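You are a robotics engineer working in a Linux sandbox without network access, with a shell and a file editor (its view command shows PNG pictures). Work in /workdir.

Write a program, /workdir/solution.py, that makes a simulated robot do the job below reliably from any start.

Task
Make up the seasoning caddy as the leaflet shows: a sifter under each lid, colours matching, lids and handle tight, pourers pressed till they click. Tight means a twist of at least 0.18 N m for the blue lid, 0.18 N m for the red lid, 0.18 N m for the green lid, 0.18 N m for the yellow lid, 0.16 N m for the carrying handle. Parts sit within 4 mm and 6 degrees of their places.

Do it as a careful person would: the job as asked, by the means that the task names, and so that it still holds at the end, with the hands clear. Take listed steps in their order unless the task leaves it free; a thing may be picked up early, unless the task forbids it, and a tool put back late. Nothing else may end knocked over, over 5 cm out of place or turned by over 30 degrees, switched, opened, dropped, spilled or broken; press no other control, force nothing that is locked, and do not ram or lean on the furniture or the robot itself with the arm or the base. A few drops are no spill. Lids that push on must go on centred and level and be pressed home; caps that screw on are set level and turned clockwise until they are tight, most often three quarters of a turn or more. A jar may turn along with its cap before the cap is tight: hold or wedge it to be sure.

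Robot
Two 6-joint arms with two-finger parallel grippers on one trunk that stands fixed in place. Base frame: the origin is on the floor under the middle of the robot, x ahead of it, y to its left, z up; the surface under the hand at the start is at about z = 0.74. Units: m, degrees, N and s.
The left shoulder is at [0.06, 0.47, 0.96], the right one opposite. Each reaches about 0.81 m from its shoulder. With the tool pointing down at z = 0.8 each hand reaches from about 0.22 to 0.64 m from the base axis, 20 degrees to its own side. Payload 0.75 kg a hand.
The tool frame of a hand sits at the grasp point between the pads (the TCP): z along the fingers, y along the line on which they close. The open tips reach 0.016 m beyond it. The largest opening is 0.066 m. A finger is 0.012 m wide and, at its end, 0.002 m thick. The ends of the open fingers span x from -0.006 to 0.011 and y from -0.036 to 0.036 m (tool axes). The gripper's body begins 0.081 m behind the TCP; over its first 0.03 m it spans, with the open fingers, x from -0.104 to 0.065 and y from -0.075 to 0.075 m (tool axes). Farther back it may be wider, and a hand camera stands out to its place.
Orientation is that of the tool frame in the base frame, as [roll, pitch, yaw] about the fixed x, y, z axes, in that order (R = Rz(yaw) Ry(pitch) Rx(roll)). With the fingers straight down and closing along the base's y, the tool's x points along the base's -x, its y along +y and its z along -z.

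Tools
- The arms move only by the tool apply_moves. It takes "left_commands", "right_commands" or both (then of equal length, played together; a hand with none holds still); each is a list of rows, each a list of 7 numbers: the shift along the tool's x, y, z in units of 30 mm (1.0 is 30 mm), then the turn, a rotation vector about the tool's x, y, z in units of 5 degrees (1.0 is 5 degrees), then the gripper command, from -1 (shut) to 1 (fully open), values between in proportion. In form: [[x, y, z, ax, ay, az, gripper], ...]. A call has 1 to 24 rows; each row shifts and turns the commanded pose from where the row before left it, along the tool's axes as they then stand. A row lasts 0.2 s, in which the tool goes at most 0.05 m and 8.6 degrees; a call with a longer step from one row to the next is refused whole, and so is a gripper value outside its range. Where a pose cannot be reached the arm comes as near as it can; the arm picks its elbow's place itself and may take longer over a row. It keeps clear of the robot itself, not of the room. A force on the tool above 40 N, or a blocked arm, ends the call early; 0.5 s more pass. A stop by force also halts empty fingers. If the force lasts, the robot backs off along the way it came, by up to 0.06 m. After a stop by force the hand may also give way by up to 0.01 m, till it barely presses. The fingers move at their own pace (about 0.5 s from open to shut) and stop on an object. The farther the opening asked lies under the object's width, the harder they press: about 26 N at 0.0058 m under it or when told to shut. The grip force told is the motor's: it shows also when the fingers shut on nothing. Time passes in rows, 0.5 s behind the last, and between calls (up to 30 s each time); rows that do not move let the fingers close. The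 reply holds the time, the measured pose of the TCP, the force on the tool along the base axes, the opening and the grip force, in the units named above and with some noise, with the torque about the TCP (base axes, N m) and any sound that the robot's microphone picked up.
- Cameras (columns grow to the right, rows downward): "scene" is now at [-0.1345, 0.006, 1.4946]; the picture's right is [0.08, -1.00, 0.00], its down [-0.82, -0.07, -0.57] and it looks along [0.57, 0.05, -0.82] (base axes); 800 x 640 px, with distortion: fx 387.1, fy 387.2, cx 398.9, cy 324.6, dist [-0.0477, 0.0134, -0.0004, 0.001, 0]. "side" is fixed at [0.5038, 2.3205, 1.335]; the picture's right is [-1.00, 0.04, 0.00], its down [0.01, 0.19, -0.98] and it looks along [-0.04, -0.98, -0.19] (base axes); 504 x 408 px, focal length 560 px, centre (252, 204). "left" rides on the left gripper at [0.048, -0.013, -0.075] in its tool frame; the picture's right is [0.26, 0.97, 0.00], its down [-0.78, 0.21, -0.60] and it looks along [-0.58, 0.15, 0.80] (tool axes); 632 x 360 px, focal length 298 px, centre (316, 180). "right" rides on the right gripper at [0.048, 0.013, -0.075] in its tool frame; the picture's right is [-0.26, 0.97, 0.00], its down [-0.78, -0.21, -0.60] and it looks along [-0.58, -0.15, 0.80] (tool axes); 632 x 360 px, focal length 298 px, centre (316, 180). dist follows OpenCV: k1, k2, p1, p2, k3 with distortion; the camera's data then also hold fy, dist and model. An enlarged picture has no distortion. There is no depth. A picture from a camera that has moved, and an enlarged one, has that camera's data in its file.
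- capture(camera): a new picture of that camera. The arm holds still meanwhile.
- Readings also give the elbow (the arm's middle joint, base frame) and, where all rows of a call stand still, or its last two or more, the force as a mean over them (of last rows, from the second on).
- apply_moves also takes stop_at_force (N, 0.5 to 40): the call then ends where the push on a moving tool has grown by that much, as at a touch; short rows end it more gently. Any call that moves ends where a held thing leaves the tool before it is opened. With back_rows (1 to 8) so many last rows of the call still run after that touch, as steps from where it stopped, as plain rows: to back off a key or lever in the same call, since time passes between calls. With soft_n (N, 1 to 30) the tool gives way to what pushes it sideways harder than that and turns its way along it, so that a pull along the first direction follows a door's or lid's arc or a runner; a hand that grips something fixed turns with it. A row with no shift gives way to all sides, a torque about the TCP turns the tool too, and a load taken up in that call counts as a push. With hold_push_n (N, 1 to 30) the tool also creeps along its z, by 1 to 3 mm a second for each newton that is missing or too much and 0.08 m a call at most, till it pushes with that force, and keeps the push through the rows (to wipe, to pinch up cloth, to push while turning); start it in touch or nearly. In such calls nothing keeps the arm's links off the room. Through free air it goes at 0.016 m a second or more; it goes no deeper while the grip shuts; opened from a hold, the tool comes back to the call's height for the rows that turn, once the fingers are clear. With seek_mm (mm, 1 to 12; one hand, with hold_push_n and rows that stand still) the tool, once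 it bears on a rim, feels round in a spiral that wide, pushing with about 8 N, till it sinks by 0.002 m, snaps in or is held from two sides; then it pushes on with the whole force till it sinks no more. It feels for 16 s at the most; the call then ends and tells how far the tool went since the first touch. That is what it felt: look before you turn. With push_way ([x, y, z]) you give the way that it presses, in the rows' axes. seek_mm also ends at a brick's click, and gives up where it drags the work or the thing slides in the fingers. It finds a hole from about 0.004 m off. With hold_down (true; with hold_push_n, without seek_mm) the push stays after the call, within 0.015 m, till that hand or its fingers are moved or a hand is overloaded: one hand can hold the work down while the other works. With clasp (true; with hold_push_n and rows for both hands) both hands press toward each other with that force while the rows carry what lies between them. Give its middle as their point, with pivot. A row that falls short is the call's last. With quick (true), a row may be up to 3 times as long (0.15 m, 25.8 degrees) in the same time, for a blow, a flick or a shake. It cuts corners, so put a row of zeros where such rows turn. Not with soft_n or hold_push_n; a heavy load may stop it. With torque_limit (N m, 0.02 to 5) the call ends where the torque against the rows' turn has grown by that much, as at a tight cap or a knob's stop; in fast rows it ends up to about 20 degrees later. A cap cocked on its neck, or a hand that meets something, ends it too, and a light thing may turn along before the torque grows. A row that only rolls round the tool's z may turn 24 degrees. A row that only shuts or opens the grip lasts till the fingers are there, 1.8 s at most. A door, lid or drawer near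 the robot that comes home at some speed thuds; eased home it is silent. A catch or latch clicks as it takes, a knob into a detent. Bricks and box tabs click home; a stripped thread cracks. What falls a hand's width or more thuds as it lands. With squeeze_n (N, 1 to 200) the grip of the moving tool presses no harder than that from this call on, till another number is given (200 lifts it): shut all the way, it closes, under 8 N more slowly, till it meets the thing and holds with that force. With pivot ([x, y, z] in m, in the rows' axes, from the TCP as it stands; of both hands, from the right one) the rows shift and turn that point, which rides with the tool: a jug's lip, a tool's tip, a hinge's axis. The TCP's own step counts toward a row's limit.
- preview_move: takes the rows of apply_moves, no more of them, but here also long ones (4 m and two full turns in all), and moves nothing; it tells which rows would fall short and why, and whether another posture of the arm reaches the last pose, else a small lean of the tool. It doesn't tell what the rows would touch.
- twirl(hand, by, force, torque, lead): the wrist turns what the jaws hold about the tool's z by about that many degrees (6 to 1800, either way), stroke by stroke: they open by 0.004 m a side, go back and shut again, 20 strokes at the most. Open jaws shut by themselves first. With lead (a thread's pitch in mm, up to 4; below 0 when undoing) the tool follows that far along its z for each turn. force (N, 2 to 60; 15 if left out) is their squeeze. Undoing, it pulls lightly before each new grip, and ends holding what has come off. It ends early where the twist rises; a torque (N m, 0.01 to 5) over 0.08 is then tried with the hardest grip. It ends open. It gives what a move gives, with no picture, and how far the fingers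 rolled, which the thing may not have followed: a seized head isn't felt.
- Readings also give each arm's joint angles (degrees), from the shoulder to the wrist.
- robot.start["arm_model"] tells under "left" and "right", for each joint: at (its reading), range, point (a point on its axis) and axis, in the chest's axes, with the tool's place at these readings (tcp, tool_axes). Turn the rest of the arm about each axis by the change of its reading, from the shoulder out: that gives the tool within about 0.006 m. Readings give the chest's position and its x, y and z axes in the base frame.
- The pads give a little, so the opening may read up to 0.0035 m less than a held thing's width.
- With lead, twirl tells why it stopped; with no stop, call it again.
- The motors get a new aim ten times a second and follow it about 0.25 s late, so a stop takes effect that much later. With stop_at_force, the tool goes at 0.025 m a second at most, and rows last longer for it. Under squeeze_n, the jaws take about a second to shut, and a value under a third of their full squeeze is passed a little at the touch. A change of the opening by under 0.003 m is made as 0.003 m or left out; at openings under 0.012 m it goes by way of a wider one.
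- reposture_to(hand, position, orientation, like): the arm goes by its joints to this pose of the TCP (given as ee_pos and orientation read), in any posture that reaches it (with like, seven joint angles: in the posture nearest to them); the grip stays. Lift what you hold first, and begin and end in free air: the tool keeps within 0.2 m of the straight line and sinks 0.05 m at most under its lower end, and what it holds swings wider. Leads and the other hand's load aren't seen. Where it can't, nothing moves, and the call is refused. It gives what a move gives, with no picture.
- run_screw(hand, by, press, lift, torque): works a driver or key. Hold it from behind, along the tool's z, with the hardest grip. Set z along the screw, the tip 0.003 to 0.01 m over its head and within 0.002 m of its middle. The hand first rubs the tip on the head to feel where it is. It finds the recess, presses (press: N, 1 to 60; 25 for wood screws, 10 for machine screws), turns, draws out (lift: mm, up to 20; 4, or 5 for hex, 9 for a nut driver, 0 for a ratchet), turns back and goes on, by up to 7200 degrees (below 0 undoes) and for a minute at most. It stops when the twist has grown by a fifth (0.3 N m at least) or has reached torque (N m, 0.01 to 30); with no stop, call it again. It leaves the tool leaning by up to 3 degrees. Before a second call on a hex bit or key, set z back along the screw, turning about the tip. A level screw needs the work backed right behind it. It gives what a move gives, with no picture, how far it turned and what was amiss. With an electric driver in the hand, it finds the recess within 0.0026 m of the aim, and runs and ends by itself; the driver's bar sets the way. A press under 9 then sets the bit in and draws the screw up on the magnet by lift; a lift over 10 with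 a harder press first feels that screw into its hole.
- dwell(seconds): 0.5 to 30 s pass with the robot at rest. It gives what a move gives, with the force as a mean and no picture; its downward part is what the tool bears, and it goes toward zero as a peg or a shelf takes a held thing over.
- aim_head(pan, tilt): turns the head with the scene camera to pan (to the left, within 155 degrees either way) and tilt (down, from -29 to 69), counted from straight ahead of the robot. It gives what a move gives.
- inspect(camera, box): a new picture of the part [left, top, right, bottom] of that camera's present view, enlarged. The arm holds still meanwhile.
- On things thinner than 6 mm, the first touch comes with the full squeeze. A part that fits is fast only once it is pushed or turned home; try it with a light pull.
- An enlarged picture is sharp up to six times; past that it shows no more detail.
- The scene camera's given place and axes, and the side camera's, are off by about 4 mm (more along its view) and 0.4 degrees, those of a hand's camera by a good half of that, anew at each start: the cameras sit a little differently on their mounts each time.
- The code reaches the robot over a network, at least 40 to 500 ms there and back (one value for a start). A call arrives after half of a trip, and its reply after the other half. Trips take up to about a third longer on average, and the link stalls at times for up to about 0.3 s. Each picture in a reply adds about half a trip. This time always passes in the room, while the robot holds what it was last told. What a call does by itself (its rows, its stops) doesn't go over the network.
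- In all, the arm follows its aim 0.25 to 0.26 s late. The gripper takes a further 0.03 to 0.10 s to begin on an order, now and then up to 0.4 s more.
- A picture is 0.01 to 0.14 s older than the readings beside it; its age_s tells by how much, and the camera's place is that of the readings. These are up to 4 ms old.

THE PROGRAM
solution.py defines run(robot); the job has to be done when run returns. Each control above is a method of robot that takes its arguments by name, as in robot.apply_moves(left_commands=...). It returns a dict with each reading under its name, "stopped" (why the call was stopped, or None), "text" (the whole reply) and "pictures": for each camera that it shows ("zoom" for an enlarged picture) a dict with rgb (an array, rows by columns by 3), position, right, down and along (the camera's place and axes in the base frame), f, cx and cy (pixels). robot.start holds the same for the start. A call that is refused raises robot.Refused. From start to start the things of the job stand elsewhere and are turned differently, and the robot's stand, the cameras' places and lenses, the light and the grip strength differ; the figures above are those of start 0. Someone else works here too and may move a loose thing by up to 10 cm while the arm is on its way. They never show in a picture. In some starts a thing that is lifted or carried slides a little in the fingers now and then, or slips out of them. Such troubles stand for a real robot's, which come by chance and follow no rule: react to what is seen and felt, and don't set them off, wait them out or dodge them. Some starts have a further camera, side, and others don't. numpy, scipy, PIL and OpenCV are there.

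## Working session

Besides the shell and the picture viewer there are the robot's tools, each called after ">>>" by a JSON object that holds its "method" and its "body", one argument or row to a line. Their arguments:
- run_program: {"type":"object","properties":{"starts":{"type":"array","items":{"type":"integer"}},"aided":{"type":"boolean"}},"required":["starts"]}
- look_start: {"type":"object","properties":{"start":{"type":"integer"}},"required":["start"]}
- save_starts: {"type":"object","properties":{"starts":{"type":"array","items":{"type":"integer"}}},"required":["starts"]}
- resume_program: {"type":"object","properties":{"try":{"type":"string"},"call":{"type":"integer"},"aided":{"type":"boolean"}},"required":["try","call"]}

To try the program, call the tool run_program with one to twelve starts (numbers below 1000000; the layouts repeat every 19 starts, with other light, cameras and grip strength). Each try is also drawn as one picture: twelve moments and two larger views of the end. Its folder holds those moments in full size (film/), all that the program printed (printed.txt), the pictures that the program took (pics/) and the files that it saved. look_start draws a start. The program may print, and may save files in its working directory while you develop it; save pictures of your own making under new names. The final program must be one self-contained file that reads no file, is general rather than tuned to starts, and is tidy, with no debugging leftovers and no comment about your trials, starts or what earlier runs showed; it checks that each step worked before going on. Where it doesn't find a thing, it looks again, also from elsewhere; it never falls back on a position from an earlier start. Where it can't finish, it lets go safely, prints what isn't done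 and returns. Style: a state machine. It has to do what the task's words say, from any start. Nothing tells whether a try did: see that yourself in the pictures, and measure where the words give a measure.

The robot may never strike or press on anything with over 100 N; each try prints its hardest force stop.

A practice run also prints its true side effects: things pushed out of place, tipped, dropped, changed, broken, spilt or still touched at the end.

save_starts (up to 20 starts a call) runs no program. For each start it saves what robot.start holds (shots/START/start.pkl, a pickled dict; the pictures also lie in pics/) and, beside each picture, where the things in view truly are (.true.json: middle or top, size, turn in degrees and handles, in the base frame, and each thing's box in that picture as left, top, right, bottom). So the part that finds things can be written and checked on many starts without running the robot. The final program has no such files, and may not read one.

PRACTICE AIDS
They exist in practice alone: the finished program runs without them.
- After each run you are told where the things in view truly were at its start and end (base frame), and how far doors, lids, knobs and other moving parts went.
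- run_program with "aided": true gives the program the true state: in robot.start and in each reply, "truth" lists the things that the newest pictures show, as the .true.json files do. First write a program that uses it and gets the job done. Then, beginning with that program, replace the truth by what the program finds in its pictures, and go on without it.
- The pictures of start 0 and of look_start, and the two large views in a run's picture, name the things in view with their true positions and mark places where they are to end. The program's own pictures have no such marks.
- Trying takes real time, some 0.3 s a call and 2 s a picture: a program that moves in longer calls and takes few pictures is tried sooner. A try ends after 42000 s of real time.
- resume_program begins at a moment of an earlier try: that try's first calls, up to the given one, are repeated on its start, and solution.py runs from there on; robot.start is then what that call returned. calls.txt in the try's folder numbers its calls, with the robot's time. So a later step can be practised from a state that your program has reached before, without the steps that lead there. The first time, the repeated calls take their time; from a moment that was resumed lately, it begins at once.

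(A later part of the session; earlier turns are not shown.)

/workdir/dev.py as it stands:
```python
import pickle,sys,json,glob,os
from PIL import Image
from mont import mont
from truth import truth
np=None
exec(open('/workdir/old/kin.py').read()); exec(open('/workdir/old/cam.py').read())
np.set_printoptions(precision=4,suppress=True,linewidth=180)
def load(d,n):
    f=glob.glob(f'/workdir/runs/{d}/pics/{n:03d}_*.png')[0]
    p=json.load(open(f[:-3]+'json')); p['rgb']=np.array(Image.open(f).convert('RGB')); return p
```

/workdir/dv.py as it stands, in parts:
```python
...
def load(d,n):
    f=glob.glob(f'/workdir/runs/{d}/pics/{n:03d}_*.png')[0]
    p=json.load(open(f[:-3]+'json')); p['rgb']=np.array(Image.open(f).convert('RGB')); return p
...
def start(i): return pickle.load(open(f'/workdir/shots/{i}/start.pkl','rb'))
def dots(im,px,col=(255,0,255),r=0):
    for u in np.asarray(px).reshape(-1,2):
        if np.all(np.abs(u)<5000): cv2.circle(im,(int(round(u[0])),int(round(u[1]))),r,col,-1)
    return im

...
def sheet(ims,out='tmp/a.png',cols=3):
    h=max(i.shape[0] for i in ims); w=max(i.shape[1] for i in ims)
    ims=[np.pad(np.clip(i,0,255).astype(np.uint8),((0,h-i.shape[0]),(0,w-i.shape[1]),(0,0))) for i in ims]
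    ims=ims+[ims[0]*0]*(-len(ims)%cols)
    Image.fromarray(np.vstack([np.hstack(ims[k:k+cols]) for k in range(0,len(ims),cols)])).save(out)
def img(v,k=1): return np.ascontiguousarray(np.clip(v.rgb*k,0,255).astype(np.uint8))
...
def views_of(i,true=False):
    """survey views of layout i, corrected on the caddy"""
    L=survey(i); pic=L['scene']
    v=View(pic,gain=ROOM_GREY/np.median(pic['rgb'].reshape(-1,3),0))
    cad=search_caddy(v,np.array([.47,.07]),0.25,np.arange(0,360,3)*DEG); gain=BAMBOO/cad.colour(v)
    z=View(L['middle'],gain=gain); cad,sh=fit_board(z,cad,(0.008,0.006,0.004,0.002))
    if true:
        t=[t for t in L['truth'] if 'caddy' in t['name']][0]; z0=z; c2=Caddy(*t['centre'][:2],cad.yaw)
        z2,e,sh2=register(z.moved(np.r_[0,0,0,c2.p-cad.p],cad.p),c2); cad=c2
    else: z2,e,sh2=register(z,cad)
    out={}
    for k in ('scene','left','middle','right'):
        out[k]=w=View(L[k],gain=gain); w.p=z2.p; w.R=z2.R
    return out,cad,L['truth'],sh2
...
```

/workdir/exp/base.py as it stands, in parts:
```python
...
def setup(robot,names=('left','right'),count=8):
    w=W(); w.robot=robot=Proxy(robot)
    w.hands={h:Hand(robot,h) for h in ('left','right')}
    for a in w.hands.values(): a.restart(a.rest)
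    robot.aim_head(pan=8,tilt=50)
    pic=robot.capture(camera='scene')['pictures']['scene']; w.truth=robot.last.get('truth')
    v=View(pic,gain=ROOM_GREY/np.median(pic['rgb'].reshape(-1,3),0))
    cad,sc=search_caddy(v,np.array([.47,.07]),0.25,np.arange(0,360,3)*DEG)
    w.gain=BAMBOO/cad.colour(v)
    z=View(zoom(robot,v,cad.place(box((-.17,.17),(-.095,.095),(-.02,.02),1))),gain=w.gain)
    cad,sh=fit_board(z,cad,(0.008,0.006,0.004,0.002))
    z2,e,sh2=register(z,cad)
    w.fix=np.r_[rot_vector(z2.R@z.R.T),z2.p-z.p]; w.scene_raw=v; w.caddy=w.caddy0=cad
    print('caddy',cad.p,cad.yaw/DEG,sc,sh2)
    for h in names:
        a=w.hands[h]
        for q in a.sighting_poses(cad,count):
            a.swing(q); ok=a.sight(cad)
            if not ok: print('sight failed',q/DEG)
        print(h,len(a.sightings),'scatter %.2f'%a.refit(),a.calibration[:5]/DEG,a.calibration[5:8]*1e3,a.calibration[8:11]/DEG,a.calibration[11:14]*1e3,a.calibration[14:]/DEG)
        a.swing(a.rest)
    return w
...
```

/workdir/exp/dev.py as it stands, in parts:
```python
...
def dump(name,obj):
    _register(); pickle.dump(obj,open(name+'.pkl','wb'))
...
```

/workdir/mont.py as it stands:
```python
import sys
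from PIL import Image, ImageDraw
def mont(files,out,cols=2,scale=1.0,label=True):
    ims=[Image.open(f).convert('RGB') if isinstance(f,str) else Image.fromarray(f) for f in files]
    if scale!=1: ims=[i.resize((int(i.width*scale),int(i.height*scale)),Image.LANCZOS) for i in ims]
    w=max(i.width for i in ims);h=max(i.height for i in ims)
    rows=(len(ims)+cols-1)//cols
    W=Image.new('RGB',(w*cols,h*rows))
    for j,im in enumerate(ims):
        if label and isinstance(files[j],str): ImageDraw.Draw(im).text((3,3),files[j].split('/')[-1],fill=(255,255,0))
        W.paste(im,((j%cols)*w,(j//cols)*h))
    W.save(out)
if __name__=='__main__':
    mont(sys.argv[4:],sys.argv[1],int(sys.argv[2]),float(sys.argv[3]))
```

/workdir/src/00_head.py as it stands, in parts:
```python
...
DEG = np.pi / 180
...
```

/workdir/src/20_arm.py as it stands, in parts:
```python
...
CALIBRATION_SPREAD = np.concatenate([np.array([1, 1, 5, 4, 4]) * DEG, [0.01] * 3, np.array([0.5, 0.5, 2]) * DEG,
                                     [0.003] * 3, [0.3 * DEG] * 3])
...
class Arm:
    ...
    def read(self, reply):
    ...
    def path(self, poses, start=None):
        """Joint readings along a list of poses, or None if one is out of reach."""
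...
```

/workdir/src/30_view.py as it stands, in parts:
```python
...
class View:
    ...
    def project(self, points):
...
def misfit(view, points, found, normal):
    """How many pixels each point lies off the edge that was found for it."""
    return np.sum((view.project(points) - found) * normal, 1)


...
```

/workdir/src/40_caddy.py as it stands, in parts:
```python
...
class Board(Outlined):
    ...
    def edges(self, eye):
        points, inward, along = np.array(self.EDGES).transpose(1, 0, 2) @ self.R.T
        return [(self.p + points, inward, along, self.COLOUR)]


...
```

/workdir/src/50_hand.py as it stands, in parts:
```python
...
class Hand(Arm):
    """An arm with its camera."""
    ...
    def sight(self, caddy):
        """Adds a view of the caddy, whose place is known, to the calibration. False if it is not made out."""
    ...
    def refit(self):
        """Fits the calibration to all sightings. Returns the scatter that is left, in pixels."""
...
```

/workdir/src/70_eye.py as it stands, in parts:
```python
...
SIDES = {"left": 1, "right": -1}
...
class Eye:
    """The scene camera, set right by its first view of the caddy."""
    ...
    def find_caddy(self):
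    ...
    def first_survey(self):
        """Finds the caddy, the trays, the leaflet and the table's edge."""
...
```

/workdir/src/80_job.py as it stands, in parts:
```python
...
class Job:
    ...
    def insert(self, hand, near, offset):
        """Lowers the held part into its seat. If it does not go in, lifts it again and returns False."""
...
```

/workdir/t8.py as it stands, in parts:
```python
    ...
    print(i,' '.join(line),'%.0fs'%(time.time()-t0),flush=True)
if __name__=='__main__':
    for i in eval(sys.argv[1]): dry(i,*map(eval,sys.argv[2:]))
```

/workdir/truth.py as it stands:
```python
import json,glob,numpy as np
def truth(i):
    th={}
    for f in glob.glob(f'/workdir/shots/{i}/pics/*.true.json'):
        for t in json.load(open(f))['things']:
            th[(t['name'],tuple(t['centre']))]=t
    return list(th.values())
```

>>> {"method": "run_program", "body": {
  "starts": [70,71,72,73,74,75],
  "aided": false
}}

```text
start 70: the program ran to its end; ended at 1850 s after 1088 calls; force stops 0; side effects: none; picture: runs/059_start70/film.png
truly, at the start (base frame, m): bamboo caddy middle [0.448, -0.03, 0.761], turned 41.0 degrees; salt jar middle [0.488, 0.205, 0.779], turned -90.0 degrees; sifter middle [0.377, -0.275, 0.749], turned -86.0 degrees; chilli jar middle [0.442, 0.393, 0.779], turned -164.0 degrees; sifter middle [0.414, -0.369, 0.749], turned -72.0 degrees; pepper jar middle [0.413, 0.29, 0.779], turned 165.0 degrees; sifter middle [0.555, -0.37, 0.749], turned -98.0 degrees; cumin jar middle [0.324, 0.278, 0.775], turned -134.0 degrees; sifter middle [0.419, -0.447, 0.749], turned 88.0 degrees; soy cruet middle [0.578, 0.29, 0.796], turned -90.0 degrees; vinegar cruet middle [0.578, 0.375, 0.796], turned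 -90.0 degrees; toothpick holder middle [0.506, 0.337, 0.774], turned 1.0 degrees; blue lid middle [0.488, -0.265, 0.755], turned -84.0 degrees; red lid middle [0.574, -0.455, 0.755], turned 42.0 degrees; green lid middle [0.48, -0.452, 0.755], turned -86.0 degrees; yellow lid middle [0.49, -0.343, 0.755], turned 91.0 degrees
truly, at the end (base frame, m): bamboo caddy middle [0.388, 0.051, 0.761], turned -9.0 degrees; salt jar middle [0.275, 0.03, 0.787], turned -27.0 degrees; sifter middle [0.418, 0.007, 0.821], turned -26.0 degrees; chilli jar middle [0.347, 0.018, 0.787], turned -121.0 degrees; sifter middle [0.276, 0.03, 0.821], turned 62.0 degrees; pepper jar middle [0.418, 0.007, 0.787], turned -142.0 degrees; sifter middle [0.491, -0.002, 0.821], turned 57.0 degrees; cumin jar middle [0.491, -0.002, 0.787], turned 0.0 degrees; sifter middle [0.348, 0.018, 0.821], turned -100.0 degrees; soy cruet middle [0.286, 0.104, 0.804], turned -130.0 degrees; vinegar cruet middle [0.5, 0.071, 0.804], turned -120.0 degrees; toothpick holder middle [0.443, 0.082, 0.782], turned -29.0 degrees; blue lid middle [0.275, 0.03, 0.818], turned 70.0 degrees; red lid middle [0.347, 0.018, 0.818], turned -126.0 degrees; green lid middle [0.418, 0.007, 0.818], turned 64.0 degrees; yellow lid middle [0.491, -0.002, 0.818], turned -52.0 degrees
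blue jar: done
red jar: done
green jar: done
yellow jar: done
sifter on the blue jar: done
sifter on the red jar: done
sifter on the green jar: done
sifter on the yellow jar: the right camera does not see it where it was
yellow jar: done
sifter on the yellow jar: done
blue lid: done
red lid: done
green lid: done
yellow lid: done
black cruet: done
orange cruet: done
black pourer: done
orange pourer: done
holder: done
handle: done
The caddy is made up.

start 71: the program ran to its end; ended at 2145 s after 1218 calls; force stops 0; side effects: none; picture: runs/059_start71/film.png
truly, at the start (base frame, m): bamboo caddy middle [0.486, 0.068, 0.761], turned -90.0 degrees; salt jar middle [0.516, 0.36, 0.779], turned 77.0 degrees; sifter middle [0.578, -0.184, 0.749], turned 111.0 degrees; chilli jar middle [0.427, 0.488, 0.779], turned 31.0 degrees; sifter middle [0.448, -0.217, 0.749], turned -90.0 degrees; pepper jar middle [0.448, 0.39, 0.779], turned -90.0 degrees; sifter middle [0.442, -0.336, 0.749], turned -165.0 degrees; cumin jar middle [0.542, 0.436, 0.779], turned -2.0 degrees; sifter middle [0.378, -0.331, 0.745], turned -15.0 degrees; soy cruet middle [0.628, 0.39, 0.796], turned -90.0 degrees; vinegar cruet middle [0.613, 0.475, 0.796], turned -163.0 degrees; toothpick holder middle [0.602, 0.324, 0.774], turned 114.0 degrees; blue lid middle [0.508, -0.152, 0.755], turned 12.0 degrees; red lid middle [0.621, -0.29, 0.755], turned -176.0 degrees; green lid middle [0.538, -0.335, 0.755], turned -90.0 degrees; yellow lid middle [0.538, -0.25, 0.755], turned -90.0 degrees
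truly, at the end (base frame, m): bamboo caddy middle [0.419, 0.088, 0.761], turned -7.0 degrees; salt jar middle [0.306, 0.062, 0.787], turned 161.0 degrees; sifter middle [0.305, 0.062, 0.821], turned -94.0 degrees; chilli jar middle [0.379, 0.054, 0.787], turned 37.0 degrees; sifter middle [0.379, 0.053, 0.821], turned 38.0 degrees; pepper jar middle [0.45, 0.046, 0.787], turned -56.0 degrees; sifter middle [0.451, 0.046, 0.821], turned 11.0 degrees; cumin jar middle [0.523, 0.037, 0.787], turned 96.0 degrees; soy cruet middle [0.316, 0.138, 0.804], turned -129.0 degrees; vinegar cruet middle [0.53, 0.113, 0.804], turned 157.0 degrees; toothpick holder middle [0.472, 0.121, 0.782], turned 94.0 degrees; blue lid middle [0.306, 0.062, 0.818], turned 120.0 degrees; red lid middle [0.379, 0.054, 0.818], turned -18.0 degrees; green lid middle [0.45, 0.046, 0.818], turned 0.0 degrees; yellow lid middle [0.523, 0.037, 0.818], turned 34.0 degrees; black pourer middle [0.316, 0.138, 0.867], turned -161.0 degrees
blue jar: done
red jar: done
green jar: done
yellow jar: done
sifter on the blue jar: done
sifter on the red jar: done
sifter on the green jar: done
sifter on the yellow jar: done
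blue lid: it does not sit in its seat
blue lid: done
red lid: done
green lid: done
yellow lid: done
black cruet: done
orange cruet: done
black pourer: done
orange pourer: done
holder: done
handle: done
The caddy is made up.

start 72: the program ran to its end; ended at 2001 s after 1108 calls; force stops 0; side effects: none; picture: runs/059_start72/film.png
truly, at the start (base frame, m): bamboo caddy middle [0.494, 0.171, 0.761], turned 8.0 degrees; salt jar middle [0.371, 0.482, 0.775], turned 73.0 degrees; sifter middle [0.409, -0.189, 0.749], turned 126.0 degrees; chilli jar middle [0.448, 0.575, 0.779], turned -90.0 degrees; sifter middle [0.432, -0.12, 0.749], turned -97.0 degrees; pepper jar middle [0.45, 0.473, 0.779], turned 9.0 degrees; sifter middle [0.598, -0.071, 0.749], turned 67.0 degrees; cumin jar middle [0.538, 0.575, 0.779], turned -90.0 degrees; sifter middle [0.416, -0.251, 0.749], turned -97.0 degrees; soy cruet middle [0.605, 0.487, 0.796], turned 2.0 degrees; vinegar cruet middle [0.628, 0.575, 0.796], turned -90.0 degrees; toothpick holder middle [0.628, 0.405, 0.774], turned -90.0 degrees; blue lid middle [0.505, -0.061, 0.755], turned -7.0 degrees; red lid middle [0.618, -0.274, 0.755], turned 136.0 degrees; green lid middle [0.533, -0.251, 0.755], turned -31.0 degrees; yellow lid middle [0.502, -0.13, 0.755], turned 142.0 degrees
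truly, at the end (base frame, m): bamboo caddy middle [0.427, 0.089, 0.761], turned -3.0 degrees; salt jar middle [0.318, 0.059, 0.787], turned 148.0 degrees; sifter middle [0.39, 0.054, 0.821], turned 6.0 degrees; chilli jar middle [0.39, 0.054, 0.787], turned 49.0 degrees; sifter middle [0.319, 0.059, 0.821], turned 12.0 degrees; pepper jar middle [0.459, 0.049, 0.787], turned 75.0 degrees; sifter middle [0.532, 0.044, 0.821], turned 147.0 degrees; cumin jar middle [0.532, 0.044, 0.787], turned -75.0 degrees; sifter middle [0.459, 0.049, 0.821], turned -15.0 degrees; soy cruet middle [0.323, 0.132, 0.804], turned -47.0 degrees; vinegar cruet middle [0.536, 0.121, 0.804], turned -140.0 degrees; toothpick holder middle [0.479, 0.126, 0.782], turned -120.0 degrees; blue lid middle [0.318, 0.059, 0.818], turned 76.0 degrees; red lid middle [0.39, 0.054, 0.818], turned -24.0 degrees; green lid middle [0.459, 0.049, 0.818], turned 67.0 degrees; yellow lid middle [0.532, 0.044, 0.818], turned 151.0 degrees
blue jar: done
red jar: done
green jar: done
yellow jar: done
sifter on the blue jar: done
sifter on the red jar: done
sifter on the green jar: done
sifter on the yellow jar: done
blue lid: done
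red lid: done
green lid: done
yellow lid: done
black cruet: done
orange cruet: done
black pourer: done
orange pourer: done
holder: done
handle: done
The caddy is made up.

start 73: the program ran to its end; ended at 2288 s after 1211 calls; force stops 0; side effects: none; picture: runs/059_start73/film.png
truly, at the start (base frame, m): bamboo caddy middle [0.531, 0.006, 0.761], turned -88.0 degrees; salt jar middle [0.538, 0.255, 0.779], turned -90.0 degrees; sifter middle [0.439, -0.208, 0.749], turned -93.0 degrees; chilli jar middle [0.451, 0.409, 0.779], turned 48.0 degrees; sifter middle [0.634, -0.331, 0.749], turned -98.0 degrees; pepper jar middle [0.448, 0.34, 0.779], turned -90.0 degrees; sifter middle [0.415, -0.399, 0.749], turned 140.0 degrees; cumin jar middle [0.373, 0.231, 0.775], turned 88.0 degrees; sifter middle [0.437, -0.276, 0.749], turned 118.0 degrees; soy cruet middle [0.628, 0.34, 0.796], turned -90.0 degrees; vinegar cruet middle [0.628, 0.425, 0.796], turned -90.0 degrees; toothpick holder middle [0.605, 0.245, 0.774], turned -78.0 degrees; blue lid middle [0.529, -0.227, 0.755], turned -93.0 degrees; red lid middle [0.604, -0.402, 0.755], turned -93.0 degrees; green lid middle [0.519, -0.397, 0.755], turned -93.0 degrees; yellow lid middle [0.524, -0.312, 0.755], turned -93.0 degrees
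truly, at the end (base frame, m): bamboo caddy middle [0.435, 0.074, 0.761], turned -7.0 degrees; salt jar middle [0.323, 0.05, 0.787], turned -19.0 degrees; sifter middle [0.396, 0.041, 0.821], turned 149.0 degrees; chilli jar middle [0.396, 0.041, 0.787], turned -50.0 degrees; sifter middle [0.468, 0.033, 0.821], turned 59.0 degrees; pepper jar middle [0.468, 0.032, 0.787], turned 24.0 degrees; sifter middle [0.539, 0.025, 0.821], turned 126.0 degrees; cumin jar middle [0.538, 0.025, 0.787], turned -120.0 degrees; sifter middle [0.323, 0.05, 0.821], turned -101.0 degrees; soy cruet middle [0.332, 0.125, 0.804], turned -129.0 degrees; vinegar cruet middle [0.546, 0.101, 0.804], turned -120.0 degrees; toothpick holder middle [0.488, 0.108, 0.782], turned -98.0 degrees; blue lid middle [0.323, 0.05, 0.818], turned 49.0 degrees; red lid middle [0.396, 0.041, 0.818], turned 178.0 degrees; green lid middle [0.468, 0.032, 0.818], turned 110.0 degrees; yellow lid middle [0.538, 0.025, 0.818], turned 130.0 degrees
blue jar: done
red jar: done
green jar: the left camera does not see it where it was
green jar: done
yellow jar: done
sifter on the blue jar: done
sifter on the red jar: done
sifter on the green jar: done
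sifter on the yellow jar: done
blue lid: done
red lid: the caddy has moved
red lid: done
green lid: done
yellow lid: done
black cruet: done
orange cruet: done
black pourer: done
orange pourer: done
holder: done
handle: done
The caddy is made up.

start 74: the program ran to its end; ended at 2029 s after 1110 calls; force stops 0; side effects: none; picture: runs/059_start74/film.png
truly, at the start (base frame, m): bamboo caddy middle [0.457, -0.03, 0.761], turned -89.0 degrees; salt jar middle [0.483, 0.201, 0.779], turned -85.0 degrees; sifter middle [0.398, -0.251, 0.749], turned -90.0 degrees; chilli jar middle [0.394, 0.374, 0.779], turned 176.0 degrees; sifter middle [0.417, -0.311, 0.749], turned -75.0 degrees; pepper jar middle [0.385, 0.277, 0.779], turned -85.0 degrees; sifter middle [0.398, -0.383, 0.749], turned -90.0 degrees; cumin jar middle [0.467, 0.37, 0.779], turned -85.0 degrees; sifter middle [0.398, -0.449, 0.749], turned -90.0 degrees; soy cruet middle [0.543, 0.295, 0.796], turned -99.0 degrees; vinegar cruet middle [0.556, 0.379, 0.796], turned -85.0 degrees; toothpick holder middle [0.572, 0.209, 0.774], turned -85.0 degrees; blue lid middle [0.499, -0.251, 0.755], turned 121.0 degrees; red lid middle [0.601, -0.412, 0.755], turned -141.0 degrees; green lid middle [0.523, -0.447, 0.755], turned 2.0 degrees; yellow lid middle [0.488, -0.35, 0.755], turned -90.0 degrees
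truly, at the end (base frame, m): bamboo caddy middle [0.39, 0.044, 0.761], turned -4.0 degrees; salt jar middle [0.279, 0.014, 0.787], turned -44.0 degrees; chilli jar middle [0.352, 0.008, 0.787], turned -167.0 degrees; pepper jar middle [0.423, 0.003, 0.787], turned 54.0 degrees; cumin jar middle [0.496, -0.001, 0.787], turned 15.0 degrees; soy cruet middle [0.286, 0.092, 0.804], turned -139.0 degrees; vinegar cruet middle [0.5, 0.075, 0.804], turned -114.0 degrees; toothpick holder middle [0.444, 0.08, 0.782], turned -104.0 degrees; blue lid middle [0.279, 0.014, 0.818], turned 170.0 degrees; red lid middle [0.352, 0.008, 0.818], turned -27.0 degrees; green lid middle [0.423, 0.003, 0.818], turned -67.0 degrees; yellow lid middle [0.496, -0.001, 0.818], turned 85.0 degrees; black pourer middle [0.286, 0.092, 0.867], turned 78.0 degrees; orange pourer middle [0.5, 0.075, 0.867], turned -133.0 degrees; carrying handle middle [0.38, 0.075, 0.841], turned -48.0 degrees
blue jar: the left hand's views of the caddy do not agree
blue jar: done
red jar: done
green jar: done
yellow jar: done
sifter on the blue jar: done
sifter on the red jar: done
sifter on the green jar: done
sifter on the yellow jar: done
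blue lid: done
red lid: done
green lid: no free way for the left hand
green lid: done
yellow lid: done
black cruet: done
orange cruet: done
black pourer: done
orange pourer: done
holder: done
handle: done
The caddy is made up.

start 75: the program ran to its end; ended at 2087 s after 1129 calls; force stops 0; side effects: none; picture: runs/059_start75/film.png
truly, at the start (base frame, m): bamboo caddy middle [0.446, 0.024, 0.761], turned -49.0 degrees; salt jar middle [0.464, 0.247, 0.779], turned 23.0 degrees; sifter middle [0.329, -0.294, 0.745], turned 51.0 degrees; chilli jar middle [0.398, 0.425, 0.779], turned -90.0 degrees; sifter middle [0.398, -0.267, 0.749], turned -90.0 degrees; pepper jar middle [0.389, 0.306, 0.779], turned 92.0 degrees; sifter middle [0.398, -0.333, 0.749], turned -90.0 degrees; cumin jar middle [0.487, 0.434, 0.779], turned 13.0 degrees; sifter middle [0.398, -0.399, 0.749], turned -90.0 degrees; soy cruet middle [0.552, 0.348, 0.796], turned -33.0 degrees; vinegar cruet middle [0.578, 0.425, 0.796], turned -90.0 degrees; toothpick holder middle [0.586, 0.228, 0.774], turned -141.0 degrees; blue lid middle [0.488, -0.215, 0.755], turned -90.0 degrees; red lid middle [0.589, -0.375, 0.755], turned -28.0 degrees; green lid middle [0.495, -0.402, 0.755], turned -37.0 degrees; yellow lid middle [0.458, -0.308, 0.755], turned 106.0 degrees
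truly, at the end (base frame, m): bamboo caddy middle [0.391, 0.078, 0.761], turned -8.0 degrees; salt jar middle [0.279, 0.056, 0.787], turned 84.0 degrees; chilli jar middle [0.352, 0.046, 0.787], turned -33.0 degrees; pepper jar middle [0.422, 0.034, 0.787], turned -164.0 degrees; cumin jar middle [0.495, 0.026, 0.787], turned 91.0 degrees; soy cruet middle [0.289, 0.129, 0.804], turned -73.0 degrees; vinegar cruet middle [0.503, 0.101, 0.804], turned -130.0 degrees; toothpick holder middle [0.445, 0.11, 0.782], turned -161.0 degrees; blue lid middle [0.279, 0.056, 0.818], turned 0.0 degrees; red lid middle [0.352, 0.046, 0.818], turned 97.0 degrees; green lid middle [0.422, 0.034, 0.818], turned 86.0 degrees; yellow lid middle [0.495, 0.026, 0.818], turned -87.0 degrees; black pourer middle [0.289, 0.129, 0.867], turned 30.0 degrees; orange pourer middle [0.503, 0.101, 0.867], turned 120.0 degrees; carrying handle middle [0.383, 0.109, 0.841], turned -94.0 degrees
blue jar: the caddy has moved
blue jar: done
red jar: done
green jar: done
yellow jar: done
sifter on the blue jar: done
sifter on the red jar: done
sifter on the green jar: done
sifter on the yellow jar: done
blue lid: done
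red lid: done
green lid: done
yellow lid: done
black cruet: done
orange cruet: done
black pourer: done
orange pourer: done
holder: done
handle: done
The caddy is made up.
```

```bash
cd /workdir && ls runs/059_start70 runs/059_start70/film | head -30 && python3 -c "
from PIL import Image
im=Image.open('runs/059_start70/film.png'); print(im.size)"
```

```text
runs/059_start70:
calls.txt
film
film.png
pics
printed.txt
solution.py

runs/059_start70/film:
00_0s.png
01_64s.png
02_105s.png
03_202s.png
04_285s.png
05_450s.png
06_618s.png
07_904s.png
08_1059s.png
09_1306s.png
10_1532s.png
11_1850s.png
(1280, 1000)
```

View /workdir/runs/059_start71/film.png

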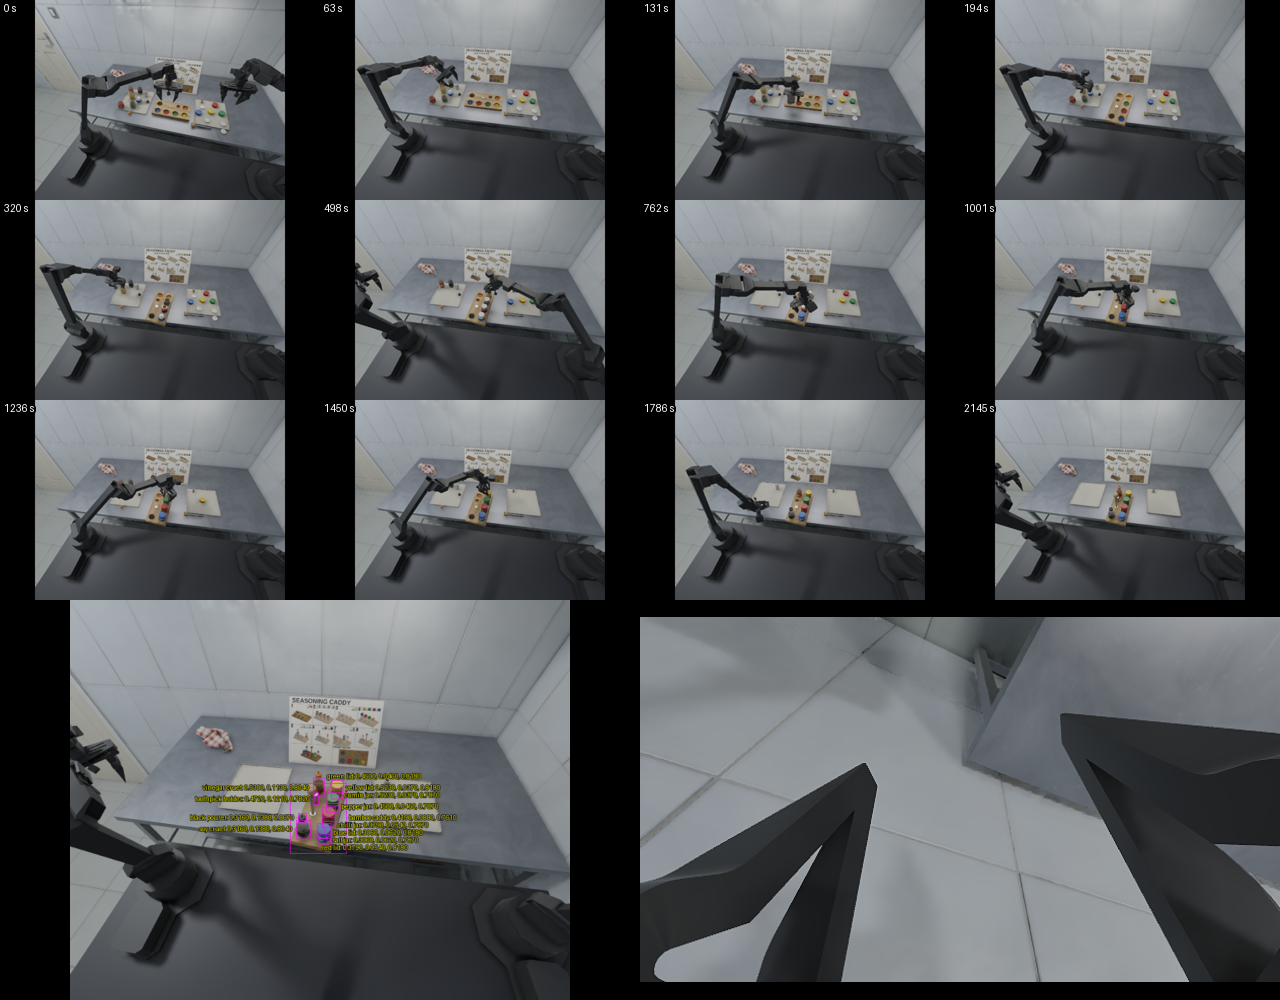

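```bash
cd /workdir && d=runs/059_start71; head -c 900 $d/calls.txt; echo ...; tail -n 12 $d/calls.txt | cut -c1-220; ls $d/pics | wc -l; ls $d/pics | tail -12 | tr '\n' ' '; grep -c snap $d/calls.txt; python3 -c "
import json,glob
f=sorted(glob.glob('$d/pics/*.json'))[-1]; print(f,open(f).read()[:600])"
```

```text
1 5.4 s apply_moves
2 6.8 s apply_moves
3 7.7 s reposture_to
4 11.9 s apply_moves
5 12.7 s reposture_to
6 13.9 s aim_head
7 14.0 s capture
8 14.6 s inspect
9 14.8 s inspect
10 15.1 s inspect
11 15.6 s inspect
12 15.8 s inspect
13 16.0 s inspect
14 35.7 s apply_moves
15 35.8 s capture
16 37.8 s apply_moves
17 37.9 s capture
18 40.4 s apply_moves
19 40.5 s capture
20 43.3 s apply_moves
21 43.4 s capture
22 47.7 s apply_moves
23 47.8 s capture
24 50.4 s apply_moves
25 50.5 s capture
26 56.0 s apply_moves
27 60.2 s apply_moves
28 60.4 s capture
29 63.3 s apply_moves
30 63.4 s capture
31 69.0 s apply_moves
32 72.4 s apply_moves
33 78.2 s apply_moves
34 79.2 s apply_moves
35 79.3 s capture
36 82.9 s apply_moves
37 83.0 s capture
38 86.0 s apply_moves
39 86.0 s capture
40 89.0 s apply_moves
41 89.1 s capture
42 91.0 s apply_moves
43 91.1 s capture
44 93.7 s apply_moves
45 93.8 s capture
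46 97.3...
1207 2122.4 s apply_moves
1208 2123.7 s apply_moves
1209 2125.1 s apply_moves
1210 2125.9 s apply_moves
1211 2126.9 s apply_moves
1212 2127.9 s apply_moves
1213 2133.6 s apply_moves
1214 2135.2 s apply_moves
1215 2135.3 s capture
1216 2141.1 s apply_moves
1217 2143.7 s apply_moves
1218 2144.5 s reposture_to
444
976_left.json 976_left.png 984_left.json 984_left.png 986_left.json 986_left.png 990_left.json 990_left.png 995_left.json 995_left.png 999_zoom.json 999_zoom.png 0
runs/059_start71/pics/999_zoom.json {"position": [-0.13, 0.0108, 1.5011], "right": [0.1388, -0.9903, 0.0], "down": [-0.7596, -0.1065, -0.6416], "along": [0.6354, 0.0891, -0.767], "f": 1329.8, "cx": 857.3, "cy": 320.4, "age_s": 0.028}
```

>>> {"method": "save_starts", "body": {
  "starts": [64,74]
}}

```text
shots/64: start.pkl, pics/000_scene.true.json, pics/000_right.true.json, pics/000_left.true.json, pics/000_side.true.json
shots/74: start.pkl, pics/000_scene.true.json, pics/000_right.true.json, pics/000_left.true.json, pics/000_side.true.json
```

```bash
cd /workdir && ls runs/059_start74/pics | grep png | sort -n | head -48 | tr '\n' ' '; echo; ls runs/058_start64/pics | grep png | sort -n | head -52 | tr '\n' ' '
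```

```text
000_left.png 000_right.png 000_scene.png 000_side.png 009_scene.png 010_zoom.png 011_zoom.png 012_zoom.png 013_zoom.png 014_zoom.png 015_zoom.png 019_left.png 021_left.png 024_left.png 027_left.png 029_left.png 032_left.png 036_left.png 039_left.png 049_scene.png 050_zoom.png 051_zoom.png 052_zoom.png 053_zoom.png 054_zoom.png 055_zoom.png 059_left.png 061_left.png 064_left.png 066_left.png 068_left.png 071_left.png 075_left.png 077_left.png 084_right.png 086_right.png 088_right.png 091_right.png 093_right.png 095_right.png 098_right.png 102_right.png 105_zoom.png 106_zoom.png 110_right.png 123_zoom.png 124_zoom.png 128_left.png 
000_left.png 000_right.png 000_scene.png 000_side.png 009_scene.png 010_zoom.png 011_zoom.png 012_zoom.png 013_zoom.png 014_zoom.png 015_zoom.png 018_left.png 020_left.png 023_left.png 025_left.png 028_left.png 030_left.png 034_left.png 037_left.png 044_right.png 046_right.png 049_right.png 051_right.png 054_right.png 056_right.png 060_right.png 063_right.png 073_scene.png 074_zoom.png 075_zoom.png 076_zoom.png 077_zoom.png 078_zoom.png 079_zoom.png 082_left.png 084_left.png 086_left.png 089_left.png 091_left.png 094_left.png 096_left.png 101_left.png 108_right.png 110_right.png 112_right.png 114_right.png 117_right.png 119_right.png 121_right.png 125_right.png 129_zoom.png 130_zoom.png 
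```

```bash
cd /workdir && cat > t92.py <<'E'
from dv import *
class Replay:
    Refused=RuntimeError
    def __init__(s,run,i): s.start=start(i); s.run=run; s.q=[]
    def pic(s,name): return {'pictures':{name:load(s.run,s.q.pop(0))}}
    def capture(s,camera): return s.pic(camera)
    def inspect(s,camera,box): return s.pic('zoom')
    def aim_head(s,**k): pass
def replay(run,i,scene,side,calls):
    r=Replay(run,i); r.q=list(scene)+list(calls); e=Eye(r); w=e.first_survey(); c0=w.caddy.state.copy(); r.q=list(calls)
    print(run,'caddy',c0*[1e3,1e3,1/DEG]); h=Hand(r,side); h.q=h.rest; ims=[]
    reg0=register
    def reg(v,c):
        out=reg0(v,c); v2=out[0]; print('   share %.2f n %d'%(out[2],len(out[1][0])),'moved',(v2.p-v.p)*1e3,end=' ')
        im=img(v2); dots(im,v2.project(c.edges(v2.p)[0][0]),(255,0,255),1); ims.append(cv2.resize(im,None,fx=.6,fy=.6)); return out
    globals()['register']=reg
    for n in calls:
        ok=h.sight(w.caddy); print(n,ok,'scatter %.2f'%h.refit() if h.sightings else '')
    globals()['register']=reg0
    print('  cal',h.calibration/CALIBRATION_SPREAD); print('  per view',[round(float(misfit(v,*e).std()),2) for q,v,e in h.sightings])
    return ims
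if __name__=='__main__':
    ims=replay('059_start74',74,range(9,16),'left',[19,21,24,27,29,32,36,39])
    replay('059_start74',74,range(49,56),'left',[59,61,64,66,68,71,75,77])
    ims+=replay('058_start64',64,range(9,16),'right',[44,46,49,51,54,56,60,63])
    replay('058_start64',64,range(73,80),'right',[108,110,112,114,117,119,121,125])
    sheet(ims,cols=4)
E
python3 t92.py
```

```text
059_start74 caddy [449.5454 -33.9562 270.061 ]
19 False 
21 False 
24 False 
27 True scatter 0.21
29 True scatter 0.24
32 True scatter 0.24
36 True scatter 0.24
39 True scatter 0.25
  cal [ 0.265  -0.0291  0.686  -0.3515  0.1903 -0.6388 -0.2377 -0.1027  0.3714 -0.4873 -0.8531  1.6741  0.1528 -1.7068 -0.6176 -0.3582 -0.3104]
  per view [0.22, 0.26, 0.23, 0.26, 0.28]
059_start74 caddy [449.5229 -33.9097 270.0607]
59 True scatter 0.22
61 True scatter 0.23
64 True scatter 0.23
66 True scatter 0.23
68 True scatter 0.23
71 True scatter 0.23
75 True scatter 0.24
77 True scatter 0.25
  cal [ 0.4104  0.0069  0.6811 -0.3827  0.19   -0.6738 -0.192  -0.0059  0.314  -0.6492 -0.8542  1.6178  0.175  -1.6876 -0.5479 -0.4407 -0.3725]
  per view [0.21, 0.24, 0.2, 0.26, 0.25, 0.23, 0.27, 0.3]
058_start64 caddy [494.7341  28.8378  74.8163]
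44 True scatter 0.41
46 True scatter 0.66
49 True scatter 0.73
51 True scatter 0.65
54 True scatter 0.62
56 True scatter 0.61
60 True scatter 0.72
63 True scatter 0.68
  cal [ 0.0625 -0.7276  0.8504  0.168  -0.2807 -0.3846  0.0694 -0.3188  0.0516 -0.2226 -0.7009  1.2758  0.3247 -0.5286  0.089   0.1586  0.093 ]
  per view [1.59, 0.47, 0.42, 0.41, 0.54, 0.56, 0.53, 0.34]
058_start64 caddy [494.7351  28.8382  74.8154]
108 True scatter 0.21
110 True scatter 0.21
112 True scatter 0.24
114 True scatter 0.25
117 True scatter 0.24
119 True scatter 0.24
121 True scatter 0.24
125 True scatter 0.25
  cal [ 0.1159 -0.5887  0.8407  0.1302 -0.299  -0.4471  0.0171 -0.2156  0.5441  0.1523 -0.7331  1.322   0.2093 -0.6875  0.2605 -0.0197 -0.0281]
  per view [0.23, 0.25, 0.32, 0.24, 0.22, 0.2, 0.2, 0.34]Traceback (most recent call last):
  File "/workdir/t92.py", line 27, in <module>
    sheet(ims,cols=4)
    ~~~~~^^^^^^^^^^^^
  File "/workdir/dv.py", line 25, in sheet
    h=max(i.shape[0] for i in ims); w=max(i.shape[1] for i in ims)
ValueError: max() iterable argument is empty
```

```bash
cd /workdir && sed -i "s/globals()\['register'\]=/sys.modules['dv'].register=/" t92.py && python3 - <<'E'
import sys; sys.path.insert(0,'.')
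from t92 import *
ims=replay('059_start74',74,range(9,16),'left',[19,21,24,27])
ims+=replay('058_start64',64,range(9,16),'right',[44,46])
ims+=replay('058_start64',64,range(73,80),'right',[108,110])
sheet(ims,cols=4)
E
```

```text
059_start74 caddy [449.5454 -33.9562 270.061 ]
   share 0.53 n 178 moved [-1.2025 -3.988  -1.5522] 19 False 
   share 0.52 n 182 moved [-5.8165  8.7675 -7.9744] 21 False 
   share 0.52 n 177 moved [-9.5133 11.1247 -0.7214] 24 False 
   share 0.99 n 345 moved [-22.9784  -5.4675  -2.8019] 27 True scatter 0.21
  cal [-0.1398 -0.0196  0.752  -0.2919  0.0616 -0.7517  0.1038 -0.0853  0.0335 -0.1704 -1.0522  0.2281 -0.0207  0.0002 -0.0989 -0.0026 -0.0003]
  per view [0.21]
058_start64 caddy [494.7341  28.8378  74.8163]
   share 0.61 n 226 moved [ -0.8297 -27.4276   6.0472] 44 True scatter 0.41
   share 0.99 n 301 moved [ 6.1451  4.8886 -1.171 ] 46 True scatter 0.66
  cal [-0.4585 -0.4276  0.6191  0.2095 -0.2018 -0.3035  0.2615 -0.0712  0.1922  0.5233 -0.7194  0.2023  1.7926  0.8195 -0.3534  0.6858  0.3107]
  per view [0.63, 0.67]
058_start64 caddy [494.7351  28.8382  74.8154]
   share 0.98 n 369 moved [  5.5566 -31.8852   5.9628] 108 True scatter 0.21
   share 0.99 n 300 moved [1.3747 3.1023 0.27  ] 110 True scatter 0.21
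  cal [-0.3547 -0.1224  0.8443  0.1609 -0.2423 -0.3198 -0.2068 -0.1179  0.239  -0.125  -0.6635  0.4042  0.0879  0.2707  0.0455  0.1137  0.0639]
  per view [0.21, 0.21]
```

View /workdir/tmp/a.png

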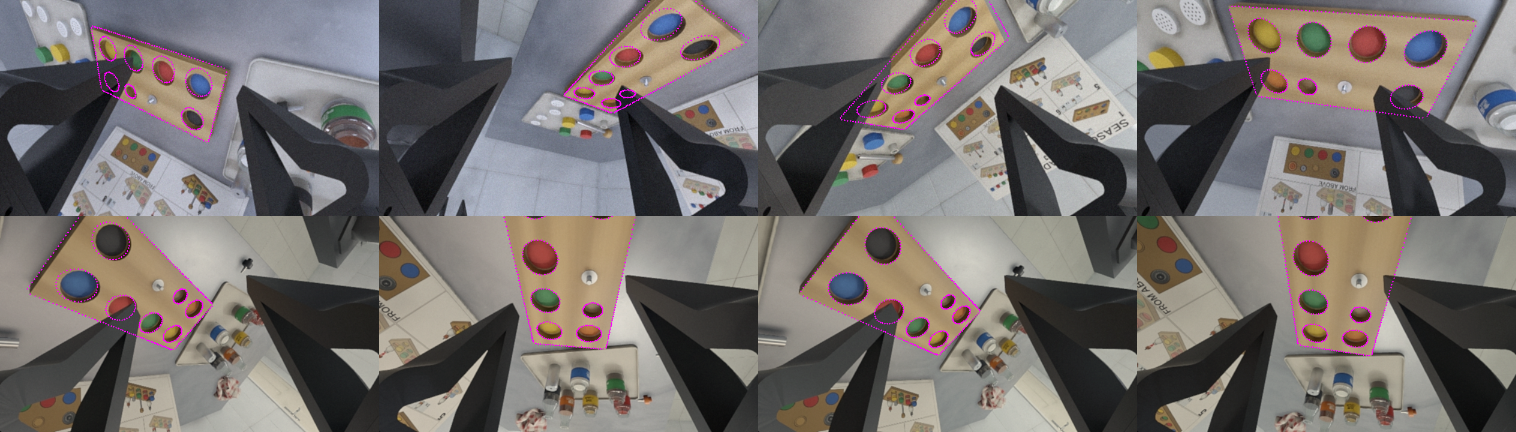

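>>> {"method": "save_starts", "body": {
  "starts": [59,60,62,67,68,69,70,71,72,73,75]
}}

```text
shots/59: start.pkl, pics/000_scene.true.json, pics/000_right.true.json, pics/000_left.true.json, pics/000_side.true.json
shots/60: start.pkl, pics/000_scene.true.json, pics/000_right.true.json, pics/000_left.true.json, pics/000_side.true.json
shots/62: start.pkl, pics/000_scene.true.json, pics/000_right.true.json, pics/000_left.true.json, pics/000_side.true.json
shots/67: start.pkl, pics/000_scene.true.json, pics/000_right.true.json, pics/000_left.true.json, pics/000_side.true.json
shots/68: start.pkl, pics/000_scene.true.json, pics/000_right.true.json, pics/000_left.true.json, pics/000_side.true.json
shots/69: start.pkl, pics/000_scene.true.json, pics/000_right.true.json, pics/000_left.true.json, pics/000_side.true.json
shots/70: start.pkl, pics/000_scene.true.json, pics/000_right.true.json, pics/000_left.true.json, pics/000_side.true.json
shots/71: start.pkl, pics/000_scene.true.json, pics/000_right.true.json, pics/000_left.true.json, pics/000_side.true.json
shots/72: start.pkl, pics/000_scene.true.json, pics/000_right.true.json, pics/000_left.true.json, pics/000_side.true.json
shots/73: start.pkl, pics/000_scene.true.json, pics/000_right.true.json, pics/000_left.true.json, pics/000_side.true.json
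shots/75: start.pkl, pics/000_scene.true.json, pics/000_right.true.json, pics/000_left.true.json, pics/000_side.true.json
```

```bash
cd /workdir && ls shots | sort -n | tr '\n' ' '; echo; ls runs | tail -75 | tr '\n' ' '
```

```text
0 1 2 3 4 5 6 7 8 9 10 11 12 13 14 15 16 17 18 55 59 60 62 64 67 68 69 70 71 72 73 74 75 
037_start7 038_start7 039_start7 040_start7 041_start7 042_start7 043_start7 044_start38 044_start39 044_start42 044_start47 045_start50 045_start52 045_start61 045_start66 046_start44 046_start45 046_start51 046_start61 047_start40 047_start41 047_start43 047_start46 047_start48 047_start49 047_start53 047_start57 048_start54 048_start55 048_start56 048_start58 048_start63 048_start65 050_start2 050_start3 050_start5 050_start55 051_start11 051_start17 051_start6 051_start8 052_start55 052_start63 052_start65 052_start82 052_start84 052_start93 053_start63 054_start63 055_start63 056_start40 056_start49 056_start53 056_start63 056_start65 056_start84 057_start12 057_start14 057_start18 057_start4 057_start7 057_start9 058_start59 058_start60 058_start62 058_start64 058_start67 058_start68 058_start69 059_start70 059_start71 059_start72 059_start73 059_start74 059_start75 
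```

```bash
cd /workdir && cat > t93.py <<'E'
from t92 import *
import dv
def cases():
    out=[]
    for d in sorted(glob.glob('runs/05[89]_start*')):
        run=d[5:]; i=int(run.split('start')[1]); pics=sorted((int(f.split('_')[0]),f.split('_')[1][:-4]) for f in os.listdir(d+'/pics') if f.endswith('png') and not f.startswith('000'))
        # the last set-up of the try
        k=max(j for j,(n,c) in enumerate(pics[:60]) if c=='scene'); pics=pics[k:k+23]
        r=Replay(run,i); r.q=[n for n,c in pics[:7]]; cad=Eye(r).find_caddy()
        for side in SIDES:
            calls=[n for n,c in pics if c==side]; h=Hand(r,side); h.q=h.rest; r.q=list(calls)
            ok=[h.sight(cad) for n in calls]; out.append((run,i,side,calls,cad.state,h.calibration)); print(run,side,sum(ok),'%.2f'%h.refit(),np.round(h.calibration[:5]/DEG,1),np.round(h.calibration[8:11]/DEG,1),np.round(h.calibration[5:8]*1e3),flush=True)
    pickle.dump(out,open('tmp/cal_cases.pkl','wb'))
cases()
E
timeout 550 python3 t93.py
```

```text
058_start59 left 7 0.25 [-0.4  0.7 -0.4  2.3  3. ] [ 0.2 -0.1  0. ] [ 8. -4. -0.]
058_start59 right 8 0.24 [-0.6  0.1  0.9 -0.5  0.8] [-0.2  0.4  0. ] [-1. -5. -1.]
058_start60 left 8 0.21 [ 0.  -0.4 -0.9  2.8 -0.5] [-0.2  0.1  0.2] [11.  1. -2.]
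058_start60 right 8 0.20 [-0.4  0.2 -2.1 -1.2  0.4] [-0.2  0.3  0.6] [-1. -1. -1.]
058_start62 left 8 0.21 [ 0.1  0.1  0.3 -0.6 -2.4] [ 0.1 -0.2 -0.3] [ 5.  7. -1.]
058_start62 right 8 0.20 [-0.1  0.  -1.6 -1.  -0.8] [-0.1  0.   0.5] [ 2.  7. -0.]
058_start64 left 8 0.21 [ 0.1 -0.  -0.6  0.2  7.3] [ 0.1 -0.2  0. ] [ 0.  4. -0.]
058_start64 right 8 0.25 [ 0.1 -0.6  4.2  0.5 -1.2] [ 0.3  0.1 -1.5] [-4.  0. -2.]
058_start67 left 8 0.21 [ 0.2 -0.3 -0.3  0.2 -3.1] [ 0.1 -0.1 -0.2] [ 1.  1. -1.]
058_start67 right 8 0.27 [ 0.6 -0.7 -1.  -2.3 -0.6] [ 0.2 -0.1  0.2] [-11.   1.  -3.]
058_start68 left 8 0.17 [ 0.4  0.4 -2.8  0.8  0.2] [-0.3 -0.6  0.7] [ 5. -1. -1.]
058_start68 right 8 0.30 [ 0.   0.8  1.2 -0.9  3.2] [-0.3 -0.6 -0.4] [-1. -5.  2.]
058_start69 left 8 0.22 [-0.   0.8 -4.5 -0.6  0.6] [ 0.2 -0.5  1.7] [-2. 11.  1.]
058_start69 right 8 0.20 [-0.  -0.2 -2.8 -0.5  0.4] [-0.   0.1  1.2] [-0.  9. -2.]
059_start70 left 7 0.24 [-0.2 -0.3 -6.1 -1.3 -1. ] [-0.1  0.1  1.7] [ 7.  5. -0.]
059_start70 right 8 0.24 [-0.1 -0.1 -2.3  0.6  3.2] [-0.3  0.1  0.4] [11.  3. -1.]
059_start71 left 8 0.19 [-0.3 -0.1 -2.6 -0.2  1.8] [-0.1  0.2  0.8] [10. -4. -2.]
059_start71 right 8 0.25 [-0.2 -0.  -0.1 -0.1  0.9] [0.  0.2 0.1] [11. -6. -1.]
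059_start72 left 8 0.18 [-0.   0.6  0.4  0.1  1.8] [ 0.1 -0.3  0.3] [-0.  0. -1.]
059_start72 right 8 0.21 [ 0.2  0.1  3.9  2.  -4. ] [ 0.1 -0.3 -0.7] [11. -5. -1.]
059_start73 left 8 0.17 [0.3 0.3 0.6 0.5 2.4] [ 0.1 -0.5 -0.5] [-4. 10. -0.]
059_start73 right 8 0.20 [ 0.1 -0.2 -0.8  1.8  2. ] [-0.2 -0.1 -0.1] [-8. 12. -1.]
059_start74 left 8 0.25 [ 0.4  0.   3.4 -1.5  0.8] [ 0.2 -0.3 -1.7] [-7. -2. -0.]
059_start74 right 8 0.17 [-0.3 -0.5  1.2 -1.1  0.9] [ 0.   0.4 -1.2] [-19.   1.  -1.]
059_start75 left 8 0.21 [-0.3 -0.1 -1.5 -1.3 -2.5] [0.1 0.1 0.6] [-1.  8. -1.]
059_start75 right 8 0.26 [-0.5  0.7 -2.2  2.  -0.7] [-0.2  0.   1. ] [17.  8. -0.]
```

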